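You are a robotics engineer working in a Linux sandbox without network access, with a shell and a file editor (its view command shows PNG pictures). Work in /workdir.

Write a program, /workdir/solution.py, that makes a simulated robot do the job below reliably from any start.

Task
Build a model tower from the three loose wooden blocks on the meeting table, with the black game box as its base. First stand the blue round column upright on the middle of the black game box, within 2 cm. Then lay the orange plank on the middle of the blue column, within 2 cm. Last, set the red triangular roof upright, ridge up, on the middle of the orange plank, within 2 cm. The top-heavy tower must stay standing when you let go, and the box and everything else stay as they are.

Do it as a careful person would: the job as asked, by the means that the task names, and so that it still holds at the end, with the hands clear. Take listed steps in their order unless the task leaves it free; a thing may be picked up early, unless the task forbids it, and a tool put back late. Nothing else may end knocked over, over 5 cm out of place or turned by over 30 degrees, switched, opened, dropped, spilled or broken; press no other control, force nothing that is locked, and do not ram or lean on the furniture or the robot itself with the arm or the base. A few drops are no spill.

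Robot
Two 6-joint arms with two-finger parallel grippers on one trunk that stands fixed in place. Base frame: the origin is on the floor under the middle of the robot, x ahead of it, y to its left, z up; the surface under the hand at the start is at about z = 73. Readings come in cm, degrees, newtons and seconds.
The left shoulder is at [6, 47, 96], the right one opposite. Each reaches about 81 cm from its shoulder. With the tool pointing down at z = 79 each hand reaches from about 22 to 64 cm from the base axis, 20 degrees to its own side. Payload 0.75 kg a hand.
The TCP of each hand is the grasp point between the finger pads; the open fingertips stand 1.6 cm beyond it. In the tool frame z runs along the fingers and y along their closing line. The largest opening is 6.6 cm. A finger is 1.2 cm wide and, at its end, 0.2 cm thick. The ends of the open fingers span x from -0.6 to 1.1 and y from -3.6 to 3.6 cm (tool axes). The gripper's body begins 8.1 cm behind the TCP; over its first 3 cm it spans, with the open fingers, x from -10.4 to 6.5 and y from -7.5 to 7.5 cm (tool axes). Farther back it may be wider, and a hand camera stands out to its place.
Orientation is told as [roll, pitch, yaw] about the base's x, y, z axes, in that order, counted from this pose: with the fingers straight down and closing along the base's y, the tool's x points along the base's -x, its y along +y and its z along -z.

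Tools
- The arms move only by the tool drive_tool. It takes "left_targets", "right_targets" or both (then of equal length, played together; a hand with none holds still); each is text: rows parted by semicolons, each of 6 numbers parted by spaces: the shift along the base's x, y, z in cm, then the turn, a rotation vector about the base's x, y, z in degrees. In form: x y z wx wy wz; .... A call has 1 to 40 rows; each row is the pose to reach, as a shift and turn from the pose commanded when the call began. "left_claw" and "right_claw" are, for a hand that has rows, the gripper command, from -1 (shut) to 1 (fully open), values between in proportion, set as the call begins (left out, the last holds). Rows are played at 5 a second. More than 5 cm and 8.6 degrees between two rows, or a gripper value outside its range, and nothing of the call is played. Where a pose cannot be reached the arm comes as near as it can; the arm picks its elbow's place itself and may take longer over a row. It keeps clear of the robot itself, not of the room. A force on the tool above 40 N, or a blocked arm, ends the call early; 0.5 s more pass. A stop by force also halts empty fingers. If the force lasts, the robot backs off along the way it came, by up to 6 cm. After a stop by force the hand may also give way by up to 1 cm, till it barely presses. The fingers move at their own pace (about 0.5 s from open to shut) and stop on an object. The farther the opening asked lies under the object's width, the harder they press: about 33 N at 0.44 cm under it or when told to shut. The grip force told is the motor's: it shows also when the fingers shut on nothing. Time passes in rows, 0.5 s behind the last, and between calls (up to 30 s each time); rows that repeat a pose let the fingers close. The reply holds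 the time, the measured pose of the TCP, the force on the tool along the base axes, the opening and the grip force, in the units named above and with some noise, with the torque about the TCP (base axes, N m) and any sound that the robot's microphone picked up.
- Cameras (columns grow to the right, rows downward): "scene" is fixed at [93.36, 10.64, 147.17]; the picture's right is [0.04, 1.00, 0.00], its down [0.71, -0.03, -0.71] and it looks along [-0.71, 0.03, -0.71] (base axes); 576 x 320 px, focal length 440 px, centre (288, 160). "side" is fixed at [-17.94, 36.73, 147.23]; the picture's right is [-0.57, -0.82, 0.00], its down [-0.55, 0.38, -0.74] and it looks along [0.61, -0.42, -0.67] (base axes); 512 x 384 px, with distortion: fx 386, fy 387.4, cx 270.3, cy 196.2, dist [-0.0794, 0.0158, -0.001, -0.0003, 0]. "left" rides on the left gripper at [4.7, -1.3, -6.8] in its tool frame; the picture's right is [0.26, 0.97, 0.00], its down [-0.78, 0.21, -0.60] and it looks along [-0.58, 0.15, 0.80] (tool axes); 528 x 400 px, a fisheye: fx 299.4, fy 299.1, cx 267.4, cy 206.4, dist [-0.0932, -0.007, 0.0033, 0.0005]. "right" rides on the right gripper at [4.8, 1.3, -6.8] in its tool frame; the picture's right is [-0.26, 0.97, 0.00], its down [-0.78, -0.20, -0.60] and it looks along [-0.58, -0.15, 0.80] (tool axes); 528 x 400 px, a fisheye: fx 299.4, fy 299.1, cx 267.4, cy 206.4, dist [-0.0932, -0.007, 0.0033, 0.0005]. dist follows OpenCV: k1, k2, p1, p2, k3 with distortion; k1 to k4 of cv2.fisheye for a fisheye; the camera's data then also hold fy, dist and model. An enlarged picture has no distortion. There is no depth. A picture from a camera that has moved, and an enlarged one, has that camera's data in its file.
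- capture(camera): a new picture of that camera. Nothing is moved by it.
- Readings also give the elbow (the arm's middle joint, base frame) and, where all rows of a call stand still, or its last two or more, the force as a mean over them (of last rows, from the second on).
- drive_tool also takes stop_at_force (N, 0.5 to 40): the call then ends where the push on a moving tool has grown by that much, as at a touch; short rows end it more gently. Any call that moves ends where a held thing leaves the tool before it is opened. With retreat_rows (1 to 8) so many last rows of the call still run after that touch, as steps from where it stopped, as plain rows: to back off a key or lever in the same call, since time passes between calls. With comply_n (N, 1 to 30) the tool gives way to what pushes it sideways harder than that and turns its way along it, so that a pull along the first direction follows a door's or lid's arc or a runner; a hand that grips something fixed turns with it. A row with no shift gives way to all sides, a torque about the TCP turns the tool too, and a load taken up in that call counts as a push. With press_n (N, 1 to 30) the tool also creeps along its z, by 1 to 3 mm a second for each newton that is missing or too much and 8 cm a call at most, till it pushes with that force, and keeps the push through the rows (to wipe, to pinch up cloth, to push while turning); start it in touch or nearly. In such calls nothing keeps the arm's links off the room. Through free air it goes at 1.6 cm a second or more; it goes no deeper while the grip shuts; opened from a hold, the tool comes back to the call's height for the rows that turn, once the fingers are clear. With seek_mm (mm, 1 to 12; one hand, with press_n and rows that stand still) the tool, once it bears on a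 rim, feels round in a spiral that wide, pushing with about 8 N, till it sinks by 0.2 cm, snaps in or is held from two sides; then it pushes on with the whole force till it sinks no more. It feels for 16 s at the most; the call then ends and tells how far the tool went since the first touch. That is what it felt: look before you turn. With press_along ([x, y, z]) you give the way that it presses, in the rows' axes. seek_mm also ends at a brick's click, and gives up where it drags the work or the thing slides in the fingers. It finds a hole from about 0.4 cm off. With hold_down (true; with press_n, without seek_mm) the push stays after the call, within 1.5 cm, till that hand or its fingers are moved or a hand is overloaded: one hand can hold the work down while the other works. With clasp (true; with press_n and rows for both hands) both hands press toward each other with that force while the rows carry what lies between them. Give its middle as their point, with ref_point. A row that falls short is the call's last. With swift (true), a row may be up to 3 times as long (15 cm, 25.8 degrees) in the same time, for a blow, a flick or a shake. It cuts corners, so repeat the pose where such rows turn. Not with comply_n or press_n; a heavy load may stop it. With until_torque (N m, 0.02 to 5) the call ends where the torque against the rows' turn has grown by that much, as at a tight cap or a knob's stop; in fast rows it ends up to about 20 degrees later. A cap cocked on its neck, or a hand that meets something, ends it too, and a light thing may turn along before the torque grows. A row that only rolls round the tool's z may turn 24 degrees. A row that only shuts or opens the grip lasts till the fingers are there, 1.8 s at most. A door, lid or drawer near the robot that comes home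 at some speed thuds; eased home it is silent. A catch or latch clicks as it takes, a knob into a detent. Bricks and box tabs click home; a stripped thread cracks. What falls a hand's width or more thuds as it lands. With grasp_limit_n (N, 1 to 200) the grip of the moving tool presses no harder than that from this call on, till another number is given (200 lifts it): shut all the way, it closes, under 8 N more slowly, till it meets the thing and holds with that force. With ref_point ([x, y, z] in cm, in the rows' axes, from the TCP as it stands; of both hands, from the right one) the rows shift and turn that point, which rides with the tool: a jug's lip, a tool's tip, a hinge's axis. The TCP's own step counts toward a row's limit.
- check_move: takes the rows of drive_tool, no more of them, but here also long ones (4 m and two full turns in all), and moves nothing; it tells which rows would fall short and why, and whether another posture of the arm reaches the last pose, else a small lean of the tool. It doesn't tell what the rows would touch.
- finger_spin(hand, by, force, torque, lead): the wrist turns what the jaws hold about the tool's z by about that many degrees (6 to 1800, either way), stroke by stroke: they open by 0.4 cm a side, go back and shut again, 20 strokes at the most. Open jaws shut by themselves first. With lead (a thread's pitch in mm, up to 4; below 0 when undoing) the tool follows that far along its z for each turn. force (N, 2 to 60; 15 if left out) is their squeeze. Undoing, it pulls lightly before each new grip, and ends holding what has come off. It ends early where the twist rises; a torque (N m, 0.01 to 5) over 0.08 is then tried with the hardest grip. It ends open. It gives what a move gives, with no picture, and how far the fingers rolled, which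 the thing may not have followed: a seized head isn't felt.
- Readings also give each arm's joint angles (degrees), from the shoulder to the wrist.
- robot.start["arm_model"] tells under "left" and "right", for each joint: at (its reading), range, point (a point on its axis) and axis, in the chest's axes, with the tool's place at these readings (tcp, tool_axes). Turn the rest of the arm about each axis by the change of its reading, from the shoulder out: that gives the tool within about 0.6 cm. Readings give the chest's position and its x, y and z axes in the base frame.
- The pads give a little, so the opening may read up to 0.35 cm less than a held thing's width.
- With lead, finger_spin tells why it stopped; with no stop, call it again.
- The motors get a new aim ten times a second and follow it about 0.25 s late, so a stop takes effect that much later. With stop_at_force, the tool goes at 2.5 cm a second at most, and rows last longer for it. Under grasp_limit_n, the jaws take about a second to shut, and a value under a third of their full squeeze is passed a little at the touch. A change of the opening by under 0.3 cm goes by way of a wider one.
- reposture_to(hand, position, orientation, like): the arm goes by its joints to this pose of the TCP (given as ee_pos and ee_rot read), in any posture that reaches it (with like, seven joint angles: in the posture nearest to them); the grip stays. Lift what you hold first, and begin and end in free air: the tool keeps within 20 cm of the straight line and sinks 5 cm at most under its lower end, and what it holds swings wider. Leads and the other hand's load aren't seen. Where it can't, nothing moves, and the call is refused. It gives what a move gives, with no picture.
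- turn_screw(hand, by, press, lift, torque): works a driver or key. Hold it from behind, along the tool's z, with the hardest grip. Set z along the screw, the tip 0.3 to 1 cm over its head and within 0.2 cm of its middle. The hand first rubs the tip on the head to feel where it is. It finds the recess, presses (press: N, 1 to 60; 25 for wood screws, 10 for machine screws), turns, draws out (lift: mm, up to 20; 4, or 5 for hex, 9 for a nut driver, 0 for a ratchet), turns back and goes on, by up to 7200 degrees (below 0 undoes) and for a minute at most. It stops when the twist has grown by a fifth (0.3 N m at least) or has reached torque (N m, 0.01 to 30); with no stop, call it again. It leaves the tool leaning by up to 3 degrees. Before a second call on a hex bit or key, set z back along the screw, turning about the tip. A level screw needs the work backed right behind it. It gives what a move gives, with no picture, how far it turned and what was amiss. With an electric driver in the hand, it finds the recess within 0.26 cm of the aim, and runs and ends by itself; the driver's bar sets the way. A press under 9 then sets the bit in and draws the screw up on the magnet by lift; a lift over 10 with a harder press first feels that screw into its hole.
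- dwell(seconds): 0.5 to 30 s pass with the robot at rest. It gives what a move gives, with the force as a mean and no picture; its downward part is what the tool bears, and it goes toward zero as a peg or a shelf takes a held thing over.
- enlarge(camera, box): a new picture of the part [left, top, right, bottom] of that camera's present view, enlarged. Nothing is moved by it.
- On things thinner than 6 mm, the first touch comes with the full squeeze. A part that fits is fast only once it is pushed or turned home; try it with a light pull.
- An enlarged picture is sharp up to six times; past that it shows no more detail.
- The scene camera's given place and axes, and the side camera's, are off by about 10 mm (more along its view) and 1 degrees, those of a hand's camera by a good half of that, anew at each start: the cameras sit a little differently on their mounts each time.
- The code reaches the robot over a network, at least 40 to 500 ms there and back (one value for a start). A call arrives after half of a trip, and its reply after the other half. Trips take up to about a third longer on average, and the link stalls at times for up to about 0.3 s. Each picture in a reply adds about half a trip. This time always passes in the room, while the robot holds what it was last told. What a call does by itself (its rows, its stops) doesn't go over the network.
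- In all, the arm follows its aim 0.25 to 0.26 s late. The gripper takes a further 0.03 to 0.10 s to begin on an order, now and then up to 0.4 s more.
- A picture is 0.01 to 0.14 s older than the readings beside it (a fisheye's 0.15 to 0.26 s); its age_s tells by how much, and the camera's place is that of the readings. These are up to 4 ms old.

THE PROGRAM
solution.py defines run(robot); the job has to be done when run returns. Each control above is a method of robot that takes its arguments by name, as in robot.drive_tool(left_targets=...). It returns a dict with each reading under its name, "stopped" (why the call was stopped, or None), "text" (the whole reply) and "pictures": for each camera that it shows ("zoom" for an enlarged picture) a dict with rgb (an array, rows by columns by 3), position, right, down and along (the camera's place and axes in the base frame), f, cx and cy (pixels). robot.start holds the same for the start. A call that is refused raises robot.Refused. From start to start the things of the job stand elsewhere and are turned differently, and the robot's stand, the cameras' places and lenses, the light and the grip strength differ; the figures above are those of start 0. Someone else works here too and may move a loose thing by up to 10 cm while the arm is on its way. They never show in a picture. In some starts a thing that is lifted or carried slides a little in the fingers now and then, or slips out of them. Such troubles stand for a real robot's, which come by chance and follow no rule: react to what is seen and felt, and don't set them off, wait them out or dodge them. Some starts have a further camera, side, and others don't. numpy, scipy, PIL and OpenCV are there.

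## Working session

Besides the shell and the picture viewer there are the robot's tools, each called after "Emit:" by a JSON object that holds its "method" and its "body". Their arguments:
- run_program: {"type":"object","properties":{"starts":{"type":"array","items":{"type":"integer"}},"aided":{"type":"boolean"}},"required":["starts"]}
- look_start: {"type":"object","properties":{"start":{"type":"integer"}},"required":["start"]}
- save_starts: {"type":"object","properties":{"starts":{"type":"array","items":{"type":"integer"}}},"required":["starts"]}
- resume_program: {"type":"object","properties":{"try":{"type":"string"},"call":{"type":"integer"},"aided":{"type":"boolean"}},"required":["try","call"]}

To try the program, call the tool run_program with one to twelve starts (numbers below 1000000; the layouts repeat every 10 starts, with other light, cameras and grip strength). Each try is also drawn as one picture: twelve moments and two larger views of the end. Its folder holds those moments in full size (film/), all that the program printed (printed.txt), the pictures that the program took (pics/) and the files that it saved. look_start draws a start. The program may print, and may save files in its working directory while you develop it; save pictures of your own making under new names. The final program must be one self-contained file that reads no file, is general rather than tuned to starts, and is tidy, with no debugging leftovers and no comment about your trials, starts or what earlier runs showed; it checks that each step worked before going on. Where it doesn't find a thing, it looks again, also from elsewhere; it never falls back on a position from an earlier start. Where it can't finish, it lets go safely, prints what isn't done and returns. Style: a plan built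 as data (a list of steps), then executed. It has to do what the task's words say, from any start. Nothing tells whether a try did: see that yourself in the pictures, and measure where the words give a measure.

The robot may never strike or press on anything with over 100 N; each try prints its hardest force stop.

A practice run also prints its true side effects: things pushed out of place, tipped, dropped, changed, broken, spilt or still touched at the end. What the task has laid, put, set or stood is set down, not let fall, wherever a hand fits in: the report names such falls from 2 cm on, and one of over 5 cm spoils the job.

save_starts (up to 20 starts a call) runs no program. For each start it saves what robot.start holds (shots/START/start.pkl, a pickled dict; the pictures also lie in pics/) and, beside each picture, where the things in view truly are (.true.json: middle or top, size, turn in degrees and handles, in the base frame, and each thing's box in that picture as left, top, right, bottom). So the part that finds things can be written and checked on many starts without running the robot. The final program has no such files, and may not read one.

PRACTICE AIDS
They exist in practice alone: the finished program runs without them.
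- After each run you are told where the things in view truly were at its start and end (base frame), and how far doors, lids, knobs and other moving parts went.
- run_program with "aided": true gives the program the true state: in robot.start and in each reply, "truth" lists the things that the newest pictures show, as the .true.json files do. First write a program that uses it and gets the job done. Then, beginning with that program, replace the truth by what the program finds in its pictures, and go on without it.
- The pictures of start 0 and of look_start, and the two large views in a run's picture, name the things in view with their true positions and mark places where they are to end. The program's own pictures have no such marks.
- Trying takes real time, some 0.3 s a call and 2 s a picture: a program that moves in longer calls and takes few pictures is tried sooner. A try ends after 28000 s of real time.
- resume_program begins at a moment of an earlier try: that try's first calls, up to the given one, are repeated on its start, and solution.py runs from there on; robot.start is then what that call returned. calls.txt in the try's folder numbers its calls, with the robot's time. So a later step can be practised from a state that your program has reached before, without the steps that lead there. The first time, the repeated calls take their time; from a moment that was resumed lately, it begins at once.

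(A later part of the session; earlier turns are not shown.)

```bash
cd /workdir && ls && wc -l src/*.py && cat mk.sh && cat ed.py && grep -n "_find_load" -n src/*.py && grep -n "_gap" src/*.py
```

```text
a.txt
all_src.py
b.txt
cams.pkl
cand.pkl
dev.py
dev_lid.py
ed.py
held.pkl
held.sh
lib_dev.py
mk.sh
mk_held.py
o2.txt
pics
rooms0.pkl
rooms20.pkl
rooms30.pkl
runs
shots
solution.py
src
src_v0
src_v1
src_v2
src_v3
src_v4
start0
t_a.py
t_al.py
t_b.py
t_blk.py
t_blk2.py
t_blk3.py
t_calls.py
t_col.py
t_err.py
t_find.py
t_fing.py
t_held.py
t_held2.py
t_held_show.py
t_insp.py
t_joint.py
t_lid.py
t_load.py
t_looks.py
t_map.py
t_mc.py
t_merit.py
t_park.py
t_plan.py
t_plate.py
t_room.py
t_route.py
t_show.py
t_start.py
t_start_noside.py
t_tab.py
t_tab2.py
t_tmp.py
t_tumble.py
view
    31 src/base0.py
    34 src/exp1.py
    13 src/force_slide.py
    31 src/mess.py
     5 src/noside.py
   239 src/p1_geom.py
   229 src/p2_lid.py
    48 src/p3_fingers.py
   277 src/p4_blocks.py
    63 src/p5_room.py
   249 src/p6_arm.py
   249 src/p7_plan.py
   420 src/p8_job.py
    81 src/rec.py
  1969 total
#!/bin/bash
cd /workdir; if [ "$1" = final ]; then cat src/p[0-9]*.py > solution.py; else cat src/p[0-9]*.py src/rec.py > solution.py; fi; python -c "import solution" && wc -l solution.py
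def sub(p,a,b,n=1):
    p='/workdir/src/'+p; s=open(p).read(); assert s.count(a)==n,(p,a,s.count(a)); open(p,'w').write(s.replace(a,b))
src/p8_job.py:51:            self._find_load(hand, picture)
src/p8_job.py:122:    def _find_load(self, hand, picture):
src/p7_plan.py:45:        extra = excess(self._gap(body, aside), 3.5, 0.8, 2) + excess(self._gap(fingers, aside), 1.5, 0.1, 1.2)
src/p7_plan.py:52:    def _gap(self, points, aside=None):
src/p7_plan.py:231:        cost += excess(self._gap(front), 3.5, -0.5, 8)
```

```bash
cd /workdir && cat src/p8_job.py
```

```text
# ---------------------------------------------------------------- looking

CAMERA_SLACK = (0.7, 0.7, 0.7, 0.6, 0.6, 0.6)       # of a fixed camera's told place
FIT_SLACK = (0.15, 0.15, 0.15, 0.5, 0.5, 0.5)       # between fits of different things in one picture
HOLD_SLACK = np.array([0.8, 0.3, 0.8, 4.0, 15.0, 10.0])
# how a held block may have slid ahead and down, and swung between the fingers; the plainest first
SLIPS = sorted(product((0, -0.9, 0.9), (0, 0.9, 1.8, 2.7, -0.9), (0, -20, 20, -40, 40)), key=np.count_nonzero)


class Scene:
    """What is known of the things on the table, and the ways to look at them."""

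    def __init__(self, robot, hands):
        self.robot, self.hands = robot, hands
        self.poses = {PLATE: np.eye(4)}     # of all that is known and in no hand
        self.room = Room()
        self.cameras = {name: (told_pose(picture), doubt_of(CAMERA_SLACK))
                        for name, picture in robot.start["pictures"].items() if name not in ("left", "right")}
        self.clues = {block: Clues() for block in LOOSE}

    def survey(self, pictures=None):
        """Looks for the box and the blocks with all cameras."""
        views = self._fixed_views(pictures)
        for hand in self.hands:
            picture = pictures[hand.side] if pictures else hand.capture()
            if len(hand.mounts) < 3 and hand.opening > FULLY_OPEN - 0.2:
                hand.calibrate(picture)
            views[hand.side] = hand.view(picture, self.poses)
        self._locate_box(views)
        if BOX not in self.poses:
            return
        for hand in self.hands:
            hand.learn(views[hand.side])
        for view in views.values():
            view.doubt = doubt_of(FIRM)
        for block in reversed(LOOSE):
            if not any(hand.load is block for hand in self.hands) and not self.bears_load(block):
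                believed = self.poses.pop(block, None)
                tops = [self.top_of(base) for base in (COLUMN, PLANK) if base in self.poses]
                frame = find_block(list(views.values()), block, self.poses[BOX], tops, believed,
                                   self.clues[block])
                if frame is not None:
                    self.poses[block] = frame
        for view in views.values():
            self.room.add(view)

    def look(self, hand):
        """A view of a hand's camera, which also tells how the hand lies and how it holds its load."""
        picture = hand.capture()
        if hand.load:
            self._find_load(hand, picture)
        view = hand.view(picture, self.poses)
        in_view = len(LID.edges(view, self.poses[BOX], 3).points)
        aligned = align(view, self.poses[BOX]) if in_view >= 30 else None
        if aligned is None and in_view >= 80:
            aligned = self._locate_box({**self._fixed_views(), hand.side: view})[hand.side]
        hand.learn(aligned or view)
        return aligned or view

    def inspect(self, hand, block):
        """Takes a close look at a block, and says whether it lies about where it was believed to."""
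        view = self.look(hand)
        view.doubt = view.doubt + doubt_of(FIT_SLACK)
        believed = self.poses[block]
        sighting = sight(view, block, [believed], 0.7)
        if sighting.credit < 0.7:
            turns = [0] if block.stands_round(believed) else [0, -12, 12, -24, 24]
            wider = sight(view, block, [moved(believed, [0, 0, 0, 0, 0, turn]) for turn in turns], 2.8)
            sighting = max(sighting, wider, key=lambda each: each.credit)
        if sighting.credit < 0.45:
            return False
        self.poses[block], self.clues[block].last_place = sighting.pose, sighting.pose[:3, 3]
        hand.learn(sighting.view)
        return True

    def top_of(self, block):
        """The middle of a block's top."""
        frame = self.poses[block]
        return np.r_[apply(frame, block.middle)[:2], apply(frame, block.corners)[:, 2].max()]

    def offset(self, block, base):
        """How far a block stands from the middle of a base; infinite unless it is upright on it."""
        if block not in self.poses or base not in self.poses:
            return np.inf
        miss = self.poses[block][:3, 3] - self.top_of(base)
        upright = tilt_of(self.poses[block][:3, 2]) < 10 and abs(miss[2]) < 0.5
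        return norm(miss[:2]) if upright else np.inf

    def bears_load(self, block):
        return any(self.offset(other, block) < 3 for other in LOOSE)

    def _fixed_views(self, pictures=None):
        views = {name: View((pictures or self.robot.capture(camera=name)["pictures"])[name], *camera)
                 for name, camera in self.cameras.items()}
        for view in views.values():
            view.screens = self.poses
        return views

    def _locate_box(self, views):
        """Takes the box to be where the surest views show it, and corrects the views' places by it."""
        believed = self.poses.get(BOX)
        lids = {name: lid for name, view in views.items() if (lid := find_lid(view, believed))}
        if lids:
            first = next(iter(lids.values())).pose
            weights = [1 / np.trace(lid.doubt[:2, :2]) for lid in lids.values()]
            steps = [step_between(first, lid.pose) for lid in lids.values()]
            seen, margin = moved(first, np.average(steps, 0, weights)), 0.7 + 4 / np.sqrt(sum(weights))
            if believed is None:
                self.poses[BOX] = seen
            elif norm(apply(seen, BOX.corners) - apply(believed, BOX.corners)).max() > margin:
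                print("The box has been moved.")
                for block, frame in self.poses.items():
                    if block is not PLATE and frame[2, 3] > LID_Z - 0.5:
                        self.poses[block] = seen @ inverse(believed) @ frame
        for name, view in views.items() if BOX in self.poses else ():
            lid = lids.get(name)
            start = self.poses[BOX] @ inverse(lid.pose) @ lid.view.carrier if lid else None
            views[name] = align(view, self.poses[BOX], start) or view
        self.cameras = {name: (views[name].carrier, views[name].doubt) for name in self.cameras}
        return views

    def _find_load(self, hand, picture):
        """Fits the held block, which may have slid or swung between the fingers."""
        block, view = hand.load, View(picture, np.eye(4), mount=hand.mount)
        Fingers(hand.opening).cover(view)
        view.screens = {BOX: inverse(hand.pose) @ self.poses[BOX]}
        believed = hand.hold @ pose(block.middle)

        def merit(result):
            change = step_between(believed, result.pose)
            return (result.found - 0.3 * (result.sought - result.found)
                    - min(8, 8 * norm(change[:3]) + 0.5 * norm(change[3:])))

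        best = fit(view, Centred(block), believed, HOLD_SLACK / 8, narrowing(8))
        down = -hand.pose[2, :3] * [1, 0, 1]
        for ahead, drop, swing in SLIPS:
            slide = ahead * np.cross([0, 1, 0], down) + drop * down
            start = pose(PINCH + slide, rot([0, swing, 0])) @ pose(-PINCH) @ believed
            best = max(best, fit(view, Centred(block), start, HOLD_SLACK, narrowing(30, 6)), key=merit)
            if best.support > 0.85:
                break
        if best.support < 0.4:
            raise Trouble(f"the {block.name} can't be made out between the fingers")
        hand.hold = best.pose @ pose(-block.middle)


class Centred:
    """A block with its frame in its middle."""

    def __init__(self, block):
        self.block = block

    def edges(self, view, frame, reach):
        return self.block.edges(view, frame @ pose(-self.block.middle), reach)


# ---------------------------------------------------------------- the job

@dataclass(frozen=True)
class Step:
    text: str
    block: Block
    base: Block


PLAN = [Step("stand the blue column on the middle of the black game box", COLUMN, BOX),
        Step("lay the orange plank on the middle of the blue column", PLANK, COLUMN),
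        Step("set the red roof, ridge up, on the middle of the orange plank", ROOF, PLANK)]
MOST_ACTIONS = 100
# where a hand looks from when a thing isn't found: fingertips, facing and lean, as for the left hand
LOOKOUTS = [((33, 20, 99), -25, 0), ((33, 14, 97), -70, -25),
            ((36, 26, 99), 15, -15), ((42, 14, 97), -20, 20)]


class Builder:
    """Carries out the steps of a plan."""

    def __init__(self, robot, plan):
        self.plan = plan
        self.hands = [Hand(robot, "left"), Hand(robot, "right")]
        self.scene = Scene(robot, self.hands)
        self.poses = self.scene.poses
        self.planner = Planner(self.hands, self.poses, self.scene.room)
        self.setbacks = 0                   # troubles since the last grip
        self.look_due = False               # whether all has to be looked over before the next grip
        self.scene.survey(robot.start["pictures"])

    def work(self):
        """Acts till all steps are seen to be done, or till it is of no more use."""
        troubles = Counter()
        for _ in range(MOST_ACTIONS):
            steps = self.open_steps()
            if not steps and not self.look_due:
                return
            try:
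                self.act(steps[0] if steps else None)
            except Trouble as trouble:
                print(f"Trouble: {trouble}.")
                troubles[str(trouble)] += 1
                if isinstance(trouble, Dropped):
                    self.scene.clues[trouble.block].last_place = trouble.place
                if troubles[str(trouble)] == trouble.most_repeats:
                    return
                self.setbacks, self.look_due = self.setbacks + 1, True
                self.planner.unrest = 3.0 * (troubles[str(trouble)] - 1) / trouble.most_repeats

    def finish(self):
        """Lets go safely of whatever is still held, and takes the hands away."""
        for hand in self.hands:
            with suppress(Trouble):
                self.let_go(hand)
        with suppress(Trouble):
            self.withdraw()

    def open_steps(self):
        """The steps from the first on whose block does not stand well on its base."""
        for index, step in enumerate(self.plan):
            if self.scene.offset(step.block, step.base) > (1.6 if self.scene.bears_load(step.block) else 1.0):
                return self.plan[index:]
        return []

    def act(self, step):
        """Does the next thing toward a step: it sets a block down, looks round, or fetches a block."""
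        hand = next((hand for hand in self.hands if hand.load), None)
        if hand:
            if hand.load is not step.block or self.setbacks >= 3 or not self.stack(hand, step.base):
                self.let_go(hand)
        elif self.look_due:
            self.look_round()
        elif BOX not in self.poses or step.block not in self.poses:
            self.seek(step.block if BOX in self.poses else BOX)
        elif stray := self._stray(step):
            self.fetch(stray, None)
        else:
            self.fetch(step.block, step.base)

    def look_round(self):
        self.withdraw()
        self.scene.survey()
        self.look_due = False

    def seek(self, thing):
        """Looks for a thing from ever more places."""
        for ((x, y, z), yaw, lean), hand in product(LOOKOUTS, self.hands):
            goal = hand_pose([x, y * hand.sign, z], yaw * hand.sign, lean)
            if BOX not in self.poses or self.planner.cost(hand, goal[None])[0] < 2:
                self.travel(hand, goal)
                self.scene.survey()
            if thing in self.poses:
                return
        raise Hopeless(f"the {thing.name} is nowhere to be seen")

    def fetch(self, block, base):
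        """Takes a block up for its base, or brings it into a pose from which that can be done."""
        leg = self.planner.next_leg(block, base)
        if self.reach(leg):
            {"carry": self.carry, "slide": self.slide, "tip over": self.tip_over}[leg.deed](leg)

    def reach(self, leg):
        """Brings the open fingers round a block; False if it lies so that a new plan is needed."""
        hand, block = leg.hand, leg.block
        planned = self.poses[block]
        self.travel(hand, planned @ leg.grip @ STAND_OFF)
        for turn, height in enumerate((3.0, 0.0, 0.0, 0.0)):
            found = self.scene.inspect(hand, block)
            change = step_between(planned, self.poses[block])
            if not found or norm(change[:3]) > 2.5 or norm(change[3:]) > 15:
                if turn:
                    hand.back_off()
                if found:
                    return False
                self.scene.clues[block].decoys.append(self.poses[block][:3, 3])
                raise Trouble(f"the {block.name} is not where it was seen")
            goal = moved(self.poses[block] @ leg.grip, height * UP)
            if not height and norm(apply(goal, PINCH) - apply(hand.pose, PINCH)) < 0.35:
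                break
            hand.ease(goal)
        return True

    def carry(self, leg):
        """Grips a block, checks by the opening and by a look that it is held, and takes it to its spot."""
        hand, block = leg.hand, leg.block
        hand.shut()
        if not block.width - 0.7 < hand.opening < 6.2:
            hand.release()
            hand.back_off()
            raise Trouble(f"the fingers did not close on the {block.name}")
        hand.take_up(block, self.poses.pop(block))
        self.setbacks = 0
        self.scene.look(hand)
        if leg.spot is not None:
            self.put_on_table(hand, block.alike(leg.spot))

    def slide(self, leg):
        """Slides a block over the table with a light push of the fingertips on its top."""
        hand, block = leg.hand, leg.block
        start = self.poses[block][:3, 3]
        hand.shut()
        hand.wipe((leg.spot[:3, 3] - start) * [1, 1, 0])
        self.poses[block] = leg.spot
        self.look_round()
        if block in self.poses and norm((self.poses[block][:3, 3] - start)[:2]) < 2:
            raise Trouble(f"the {block.name} did not slide along")

    def tip_over(self, leg):
        """Pushes the top of a block with the finger that is next to it, till it settles on its foot."""
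        hand, block = leg.hand, leg.block
        frame = self.poses.pop(block)
        beyond = apply(inverse(frame) @ hand.pose, PINCH)[2] - block.height / 2
        hand.follow(np.array([hand.pose, moved(hand.pose, 4.0 * np.sign(beyond) * frame[:3, 2] + 1.5 * UP)]))
        hand.back_off()
        self.look_round()
        if block in self.poses and block.on_side(self.poses[block]):
            raise Trouble(f"the {block.name} did not tip over")

    def stack(self, hand, base):
        """Sets the held block on the middle of a base; False if the hand can't get there."""
        frame = self.planner.best_place(hand, *self.planner.places(hand.load, base))
        if frame is None:
            return False
        stood = self.poses[base]
        if base is not BOX:
            self.travel(hand, self.planner.vantage(hand, base, moved(frame @ inverse(hand.hold), HOVER * UP)))
            if not self.scene.inspect(hand, base):
                self.scene.survey()
            if base not in self.poses or norm((self.poses[base] - stood)[:3, 3]) > 0.5 + hand.play:
                raise Trouble(f"the {base.name} is no longer where it was put")
            self.poses[base] = stood
        self.put(hand, base, inverse(stood) @ frame)
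        self.look_due |= not self.open_steps()
        return True

    def put_on_table(self, hand, frames, frame_cost=0.0):
        frame = self.planner.best_place(hand, frames, frame_cost)
        if frame is None:
            raise Trouble(f"there is no place to put the {hand.load.name} down")
        self.put(hand, PLATE, frame)

    def let_go(self, hand):
        """Puts a hand's load on a free spot of the table; failing that, on whatever is under it."""
        if hand.load:
            with suppress(Trouble):
                self.put_on_table(hand, *self.planner.aside(hand.load, hand.pose[:3, 3]))
        if hand.load:
            self.look_due = True
            gap = apply(hand.pose @ hand.hold, hand.load.corners)[:, 2].min() - TABLE_Z
            if not hand.touch_down(gap, 3.2):
                hand.follow(np.array([hand.pose, moved(hand.pose, 2 * HOVER * UP)]))
                raise Trouble(f"there is nothing under the {hand.load.name}")
            hand.release()
            hand.back_off()

    def put(self, hand, base, place):
        """Sets the held block down in a pose that is given in the frame of a base, and checks on it."""
        block = hand.load
        self.travel(hand, moved(self.poses[base] @ place @ inverse(hand.hold), HOVER * UP))
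        gap = self._steer(hand, base, place)
        if gap is None or not hand.touch_down(gap):
            hand.follow(np.array([hand.pose, moved(hand.pose, HOVER * UP)]))
            raise Trouble(f"the {block.name} could not be brought onto its place")
        landed, level = hand.pose @ hand.hold, apply(self.poses[base] @ place, block.corners)[:, 2].min()
        self.poses[block] = block.settled(landed, level)
        hand.release()
        hand.back_off()
        self.look_due |= not self.scene.inspect(hand, block)

    def _steer(self, hand, base, place):
        """Brings the held block close over its place, and tells the gap left; None if that fails."""
        block = hand.load
        for turn in range(7):
            self.scene.look(hand)
            frame, now = self.poses[base] @ place, hand.pose @ hand.hold
            miss = norm((apply(frame, block.middle) - apply(now, block.middle))[:2])
            gap = apply(now, block.corners)[:, 2].min() - apply(frame, block.corners)[:, 2].min()
            tilt = tilt_of(now[:3, :3] @ frame[2, :3])
            unsure = base is not PLATE and hand.play > 0.5
            if unsure or miss > 3 or tilt > 15 or (gap < 0.2 and miss > 0.6):
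                return None
            if gap < 0.9 and (gap < 0.2 or miss < 0.25 + 0.05 * turn and tilt < 2 + 0.5 * turn):
                return gap
            height = 1.5 if gap > 2.2 or miss > 1 or tilt > 6 else min(gap, 0.6)
            hand.ease(moved(frame @ inverse(hand.hold), height * UP))
        return None

    def _stray(self, step):
        """The topmost of the blocks of later steps that lie in the way of the tower."""
        later = [each.block for each in self.plan[self.plan.index(step) + 1:] if each.block in self.poses]
        strays = [block for block in later if norm(self.poses[block][:2, 3] - self.poses[BOX][:2, 3]) < 8
                  or self.scene.offset(block, step.block) < 3]
        return max(strays, key=lambda block: self.scene.top_of(block)[2], default=None)

    def travel(self, hand, goal):
        for other in self.hands:
            if other is not hand:
                self.park(other)
        hand.follow(self.planner.route(hand, goal))

    def park(self, hand):
        if not hand.parked and not hand.load:
            if hand.opening < FULLY_OPEN - 0.3:
                hand.release()
            stands = np.array([hand_pose([25, y * hand.sign, 101], -55 * hand.sign, 0) for y in (38, 34, 30)])
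            stand = stands[np.argmin(self.planner.cost(hand, stands) + [0, 0.5, 1])]
            hand.follow(self.planner.route(hand, stand))
            hand.parked = True

    def withdraw(self):
        for hand in self.hands:
            self.park(hand)


def run(robot):
    builder = Builder(robot, PLAN)
    try:
        builder.work()
    except (ArithmeticError, LookupError, ValueError) as error:
        print(f"Trouble: {error!r}.")
    builder.finish()
    for step in builder.open_steps():
        print(f"Not done: {step.text}.")
```

```bash
cd /workdir && cat src/p7_plan.py && cat t_merit.py held.sh t_held.py
```

```text
# ---------------------------------------------------------------- choosing grips and paths

UNFIT = 100.0                           # the cost of anything that can't be done
RELAY_COST = 4.0                        # of putting a block down on the way and gripping it anew
AWKWARD = 16.0                          # the cost beyond which a block is rather slid nearer first
HOVER = 4.0                             # how high over its place a block is first held


def excess(value, fine, limit, weight):
    """A cost that grows from nothing at `fine` to `weight` at `limit`, past which it is unfit."""
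    share = np.maximum((value - fine) / (limit - fine), 0)
    return weight * share ** 2 + UNFIT * (share > 1)


@dataclass
class Leg:
    """One stage of a block's way to the tower."""
    deed: str                   # to "carry" it, to "slide" it or to "tip over" it
    hand: Hand
    block: Block
    grip: np.ndarray            # the tool in the block's frame as the deed begins
    spot: np.ndarray            # a pose on the table to bring it into, if any
    cost: float


class Planner:
    """Weighs poses of a hand by the arm's reach and by their distance from things."""

    def __init__(self, hands, poses, room):
        self.hands, self.poses, self.room = hands, poses, room
        self.unrest = 0.0               # chance in the costs, so that what has failed is tried otherwise
        self.dice = np.random.default_rng(0)

    def cost(self, hand, tools, aside=None, most_danger=np.inf):
        """The cost of each pose of the tool. `aside` is a block that the fingers are meant to reach."""
        stretch, (roll, pitch, twist), forearm = posture(hand.shoulder, tools)
        cost = (excess(stretch, 53.5, 59.5, 4.3) + excess(stretch, 58.3, 59.5, 6) + excess(stretch, 32, 26, 2)
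                + excess(abs(roll), 45, 100, 2) + excess(pitch, 30, 14, 2) + excess(pitch, 105, 120, 2)
                + excess(abs(twist), 40, 168, 0.8))
        chosen = cost < UNFIT
        tools = tools[chosen]
        fingers = FINGER_BODY + [0, FULLY_OPEN / 2, 0]
        fingers = apply(tools, np.vstack([fingers, fingers * [1, -1, 1]]))
        body = apply(tools, HAND_BODY)
        extra = excess(self._gap(body, aside), 3.5, 0.8, 2) + excess(self._gap(fingers, aside), 1.5, 0.1, 1.2)
        danger = self.room.danger_at(np.concatenate([fingers, body], -2)).max(-1)
        extra += 12 * danger ** 1.5 + UNFIT * (danger > most_danger)
        extra += 3 * self.room.danger_at(forearm[chosen]).max(-1) ** 1.5
        cost[chosen] += extra
        return cost

    def _gap(self, points, aside=None):
        gap = points[..., 2].min(-1) - TABLE_Z
        for block, frame in self.poses.items():
            if block is not aside:
                gap = np.minimum(gap, block.gap(frame, points).min(-1))
        return gap

    def approach_cost(self, hand, tools, block, putting):
        """The cost of taking a block at each pose of the tool, or of putting it down there."""
        cost = np.full(tools.shape[:-2], 3 * UNFIT)
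        lean = tilt_of(-tools[..., :3, 2])
        possible = (lean < 56) & (abs(tools[..., 2, 1]) < 0.2)
        tools = tools[possible]
        stages = [tools, tools @ STAND_OFF] + [moved(tools, HOVER * UP)] * putting
        costs = np.array([self.cost(hand, stage, block, 0.85) for stage in stages])
        cost[possible] = 0.6 * costs[0] + 0.4 * costs.max(0) + 0.6 * (lean[possible] / 45) ** 4
        return cost

    def places(self, block, base):
        """The poses of a block on the middle of its base, and the cost of each."""
        middle = apply(self.poses[base], [0, 0, base.height])
        yaws = np.arange(0, 360, 10.0)
        frames = pose(middle, rot(np.outer(yaws + bearing(self.poses[base][:3, 0]), UP)))
        cost = 1.0 * np.sin(np.radians(yaws)) ** 2 * (base is PLANK)
        return (frames @ block.flips[:, None]).reshape(-1, 4, 4), np.tile(cost, len(block.flips))

    @staticmethod
    def grips(block):
        """Grips across the block's width at every lean, and their costs; square and central is best."""
        skews = [0] if block.round else [0, -12, 12, -22, 22, -32, 32]
        grips, costs = [], []
        for (along, height), skew, lean in product(block.pinches, skews, np.arange(-180, 180, 7.5)):
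            if skew == 0 or abs(lean) < 56:
                slant = np.sin(np.radians(2 * lean))        # leaning fingers need more room
                pinch = [along, 0.6 * slant * np.sin(np.radians(skew)), height + 0.2 * abs(slant)]
                grips.append(hand_pose(pinch, skew, lean))
                costs.append(0.8 * along + 0.4 * (skew != 0) + abs(skew) / 9)
        return np.array(grips), np.array(costs)

    def next_leg(self, block, base):
        """The best next thing to do with a block to get it onto its base; with no base, out of the way."""
        legs = self._nudges(block) if block.on_side(self.poses[block]) else self._carries(block, base)
        if block is PLANK and all(leg.cost > AWKWARD for leg in legs):
            legs += self._slides(block)
        if not any(leg.cost < UNFIT for leg in legs):
            raise Trouble(f"neither hand can get at the {block.name} and take it to its place")
        return min(legs, key=lambda leg: leg.cost)

    def _carries(self, block, base):
        """The carry to the tower; and those to spots of the table, if that may make the rest much easier."""
        grips, grip_cost = self.grips(block)
        takes = self._costs(block, self.poses[block], grips, False) + grip_cost
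        legs, puts = [], np.zeros((len(self.hands), len(grips)))
        if base:
            frames, frame_cost = self.places(block, base)
            puts = np.array([self.approach_cost(hand, frames[:, None] @ grips, block, True)
                             for hand in self.hands])
            puts = (puts + frame_cost[:, None]).min(1) + 1.5 * abs(apply(grips, PINCH)[:, 0])
            legs.append(self._leg("carry", block, grips, takes + puts[:, None]))
        if takes.min() < UNFIT and all(leg.cost > RELAY_COST + 1 for leg in legs):
            for spot, tilts in self._table_poses(block):
                level = self._costs(block, spot, grips, True).min(1)
                onward = (level + grip_cost + puts).min() + RELAY_COST
                legs.append(self._leg("carry", block, grips, takes + level[:, None] + onward, spot))
                for tilt in tilts:
                    tilted = block.tilted(spot, tilt)
                    there = self._costs(block, tilted, grips, True).min(1) + abs(tilt) / 10
                    legs.append(self._leg("carry", block, grips, takes + there[:, None] + onward, tilted))
                    puts = np.minimum(puts, there + onward)
        return legs

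    def _slides(self, block):
        """The ways to slide a flat block, by fingertips on its trailing half, to where it can be gripped."""
        frame, (grips, grip_cost) = self.poses[block], self.grips(block)
        choices = list(product((0, 2.3), range(0, 360, 15), (0, 25, 40, 53)))
        touches = np.array([hand_pose([along, 0, block.height + 2.5], *turn) for along, *turn in choices])
        before = self._costs(block, frame, touches, False) + [0.5 * along for along, *_ in choices]
        legs = []
        for length, heading in product((5, 10), range(0, 360, 30)) if abs(frame[2, 2]) > 0.9 else ():
            direction = rot(heading * UP)[:, 0]
            way = np.array([moved(frame, cm * direction) for cm in range(1, length + 1)])
            gaps = np.min([other.gap(there, apply(way, block.cores)).min(-1)
                           for other, there in self.poses.items() if other is not block], 0)
            if gaps.min() > 1 and self.room.on_table(apply(way[-1], block.corners)).all():
                onward = (self._costs(block, way[-1], grips, False) + grip_cost).min()
                onward += RELAY_COST + excess(gaps.mean(), 4, 1, 3)
                costs = np.maximum(before, self._costs(block, way[-1], touches, False)) + onward
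                legs.append(self._leg("slide", block, touches, costs, way[-1]))
                legs[-1].grip[1, 3] -= 0.9 * direction @ frame[:3, 1]
        return legs

    def _nudges(self, block):
        """Where an open finger stands ready to push a block that lies on its side over onto its foot."""
        beside = pose([0, 1.2, block.height + 0.8 - FULLY_OPEN / 2], rot([-90, 0, 0]))
        grips = beside @ [hand_pose(np.zeros(3), *turn) for turn in product((0, 180), range(-45, 46, 15))]
        return [self._leg("tip over", block, grips, self._costs(block, self.poses[block], grips, False))]

    def _costs(self, block, frame, grips, putting):
        """The costs by hand, by pose that looks like this one, and by grip."""
        tools = block.alike(frame)[:, None] @ grips
        return np.array([self.approach_cost(hand, tools, block, putting) for hand in self.hands])

    def _leg(self, deed, block, grips, costs, spot=None):
        costs = self._stirred(costs)
        side, source, choice = np.unravel_index(np.argmin(costs), costs.shape)
        grip = block.alike(np.eye(4))[source] @ grips[choice]
        return Leg(deed, self.hands[side], block, grip, spot, costs.min())

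    def _table_poses(self, block):
        """Poses to put a block down in on the way, each with the tilts from which it may settle into it.

        A tumbled block may have to be turned farther than a wrist allows in one go.
        """
        frame = self.poses[block]
        spots = self.room.spots({other: there for other, there in self.poses.items() if other is not block})
        reach = np.max([norm(spots - hand.shoulder) for hand in self.hands], 0)
        spots = spots[np.argsort(reach + 0.3 * norm(spots - frame[:3, 3]))[:60]]
        yaws = [0] if block.round else range(0, 180, 30)
        if abs(frame[2, 2]) > 0.9:
            return [(block.resting(0, spot, yaw), []) for spot in spots[::2] for yaw in yaws]
        tilts = [] if block.round else [-60, -40, 40, 60]
        return [(block.resting(rest, spot, yaw), [] if rest else tilts)
                for rest in (0, 1) for spot in spots[::6] for yaw in (range(0, 360, 45) if rest else yaws)]

    def aside(self, block, near):
        """Steady poses for a block that is only to be put down on the table, and the cost of each."""
        choices = product(range(len(block.rests)), self.room.spots(self.poses)[::3], range(0, 360, 30))
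        frames = np.array([block.resting(*choice) for choice in choices]).reshape(-1, 4, 4)
        frames = frames[apply(frames, block.middle)[:, 2] < TABLE_Z + 3]
        cost = 0.05 * norm(frames[:, :2, 3] - near[:2]) + 5.0 * (frames[:, 2, 2] < 0.9)
        return (frames @ block.flips[:, None]).reshape(-1, 4, 4), np.tile(cost, len(block.flips))

    def best_place(self, hand, frames, frame_cost=0.0):
        """Of the poses for the block in the hand, the handiest; None if none can be reached."""
        tools = frames @ inverse(hand.hold)
        yaw = wrap(bearing(tools[:, :3, 1]) - bearing(hand.pose[:3, 1]))
        cost = self.approach_cost(hand, tools, hand.load, True) + frame_cost + 0.3 * abs(yaw) / 180
        return frames[np.argmin(self._stirred(cost))] if np.any(cost < UNFIT) else None

    def vantage(self, hand, base, tool):
        """A pose beside this one from which the hand's camera sees a base past the held block."""
        side = unit(tool[:3, 1] * [1, 1, 0])
        stands = np.array([moved(tool, across * side + ahead * np.cross(side, UP))
                           for across in (-9, -6, 6, 9) for ahead in (-3, 0, 3, 6)])
        view, shown = copy(hand.last_view), []
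        for view.carrier in stands:
            shown.append(base.looks(view, self.poses[base])[0])
        way = norm(stands[:, :3, 3] - hand.pose[:3, 3])
        return stands[np.argmin(self._stirred(self.cost(hand, stands) - 4 * np.array(shown) + 0.03 * way))]

    def _stirred(self, cost):
        return cost + self.unrest * self.dice.random(cost.shape)

    def route(self, hand, goal):
        """The best path to a pose: up or back, across at some height, straight or in a bow, and down."""
        start, shares = hand.pose, np.linspace(0, 1, 25)
        side = np.cross(UP, unit(goal[:3, 3] - start[:3, 3]))
        heights = np.arange(min(apply(start, PINCH)[2], apply(goal, PINCH)[2]), 104, 2.5)
        paths = []
        for back, spin, anchor in product((0, 6), (0, 360, -360), (PINCH, WRIST)):
            direct = blend(start @ pose(-back * UP), goal, shares, anchor, spin)
            if abs(np.diff(posture(hand.shoulder, direct)[1][2])).max() > 180:
                continue
            for bow, height in product((0, -7, 7, -14, 14), heights if len(heights) else [0]):
                across = direct.copy()
                across[:, :3, 3] += bow * np.outer(np.sin(np.pi * shares), side)
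                across[:, 2, 3] += np.maximum(0, height - apply(across, PINCH)[:, 2])
                across = self._within_reach(hand, across)
                paths.append(np.concatenate([blend(start, direct[0], [0, 0.5]),
                                             blend(direct[0], across[0], [0, 0.33, 0.67]),
                                             across, blend(across[-1], goal, [0.33, 0.67, 1])]))
        if not paths:
            raise Trouble(f"the {hand.side} wrist can't turn that far")
        paths = np.array(paths)
        cost = self.cost(hand, paths)
        front = apply(paths, [PINCH + [0, 3.5, 0.5], PINCH + [0, -3.5, 0.5]])
        if hand.load:
            front = apply(paths @ hand.hold, hand.load.cores[::len(hand.load.cores) // 30])
            cost += 12 * self.room.danger_at(front).max(-1) ** 1.5
        cost += excess(self._gap(front), 3.5, -0.5, 8)
        travelled = np.cumsum(norm(np.diff(apply(paths, [PINCH, WRIST]), axis=1)).mean(-1), -1)
        steps = np.diff(travelled, prepend=0)
        set_out = np.logical_or.accumulate(cost[:, 1:] < UNFIT, -1) & (travelled > 3) | (travelled > 10)
        amid = set_out & (travelled < travelled[:, -1:] - 3)
        total = 0.04 * np.sum((cost[:, 1:] + 0.6) * steps, -1) + 0.3 * np.max(cost[:, 1:] * amid, -1)
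        best = np.argmin(total)
        if np.max(cost[best, 1:] * amid[best]) >= UNFIT:
            raise Trouble(f"there is no free path for the {hand.side} hand")
        return paths[best]

    @staticmethod
    def _within_reach(hand, tools):
        line = apply(tools, WRIST) - hand.shoulder
        pulled = tools.copy()
        pulled[:, :2, 3] -= np.maximum(0, norm(line) - 58.0)[:, None] * unit(line[:, :2])
        return pulled


import pickle, numpy as np
rows=pickle.load(open('/tmp/hyp0.pkl','rb'))+pickle.load(open('/tmp/hyp1.pkl','rb'))
def test(name,merit,stop=.85,show=False):
    bad=[]; margins=[]; n=0
    for run,call,b,H in rows:
        H=np.array(H); m=merit(H); sup=H[:,0]/np.maximum(1,H[:,1]); best=0
        for i in range(1,len(H)):
            if m[i]>m[best]: best=i
            if sup[best]>stop: break
        n+=i
        wrong=(H[:,4]>.6)|(H[:,5]>9)
        if wrong[best]: bad.append((run,call,b,H[best,4:6].round(1).tolist()))
        if wrong.any() and (~wrong).any(): margins.append((round(m[~wrong].max()-m[wrong].max(),1),run,call,b[-5:]))
    margins.sort(); print(name,'bad',bad,'| margins',[x[0].item() for x in margins[:10]],'fits',round(n/len(rows),1))
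    if show: print(margins[:10])
pen=lambda H,cap=8: np.minimum(cap,8*H[:,2]+.5*H[:,3])
for k in (.3,1,1.5,2.5):
    test(f'count k={k}',lambda H:H[:,0]-k*(H[:,1]-H[:,0])-pen(H)*(1+k)/1.3)
for soft in (5,20):
    test(f'support soft={soft}',lambda H:100*H[:,0]/(H[:,1]+soft)-pen(H),show=True)
fill=lambda H:np.minimum(1,H[:,7]+H[:,8])
for w in (20,40):
    test(f'support+fill {w}',lambda H:100*H[:,0]/(H[:,1]+10)-pen(H)+w*fill(H),show=True)
cd /workdir; export OMP_NUM_THREADS=1; python t_held.py 0 & python t_held.py 1; wait
python - <<"PY" | head -40
import pickle, numpy as np
np.set_printoptions(precision=2,suppress=True)
rows=pickle.load(open('/tmp/held0.pkl','rb'))+pickle.load(open('/tmp/held1.pkl','rb'))
for name in ('blue column','orange plank','red roof'):
    r=[x for x in rows if x[2]==name]; e=np.array([np.linalg.norm(x[6]) for x in r if x[6] is not None]); s=np.array([x[4] for x in r])
    print(name,len(r),'err med %.2f p90 %.2f max %.2f'%(np.median(e),np.percentile(e,90),e.max()),'support min %.2f p10 %.2f med %.2f'%(s.min(),np.percentile(s,10),np.median(s)),'fits/look %.1f'%np.mean([x[5] for x in r]))
for x in sorted(rows,key=lambda x:x[:2]):
    if not x[3] or x[4]<.6 or (x[6] is not None and np.linalg.norm(x[6])>.5): print(x[0],x[1],x[2],x[3],'sup %.2f'%x[4],'err',x[6],'change',x[7])
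PY
from dev import *
import types
S=pickle.load(open('held.pkl','rb')); part=int(sys.argv[1]); rows=[]
_fit=fit; R=[]
def fit(*a,**k):
    r=_fit(*a,**k); R.append(r); return r
import dev; dev.fit=fit; t0=time.time()
for seq in S[part::2]:
    block=NB[seq[0]['load']]; h=types.SimpleNamespace(load=block,hold=seq[0]['hold'])
    for L in seq:
        h.mount,h.opening,h.pose=L['mount'],L['opening'],L['pose']; R.clear(); before=h.hold
        try: Scene._find_load(types.SimpleNamespace(poses={NB[k]:p for k,p in L['poses'].items()}),h,L['pic']); ok=True
        except Trouble: ok=False
        sup=[r.support for r in R if np.allclose(r.pose@pose(-block.middle),h.hold)] or [0]
        c=apply(h.hold,(block.low+block.high)/2)
        rows.append((L['run'],L['call'],block.name,ok,sup[0],len(R),None if L['ref'] is None else c-L['ref'],c-apply(before,(block.low+block.high)/2),c-apply(L['hold2'],(block.low+block.high)/2)))
pickle.dump(rows,open(f'/tmp/held{part}.pkl','wb')); print('time',time.time()-t0)
```

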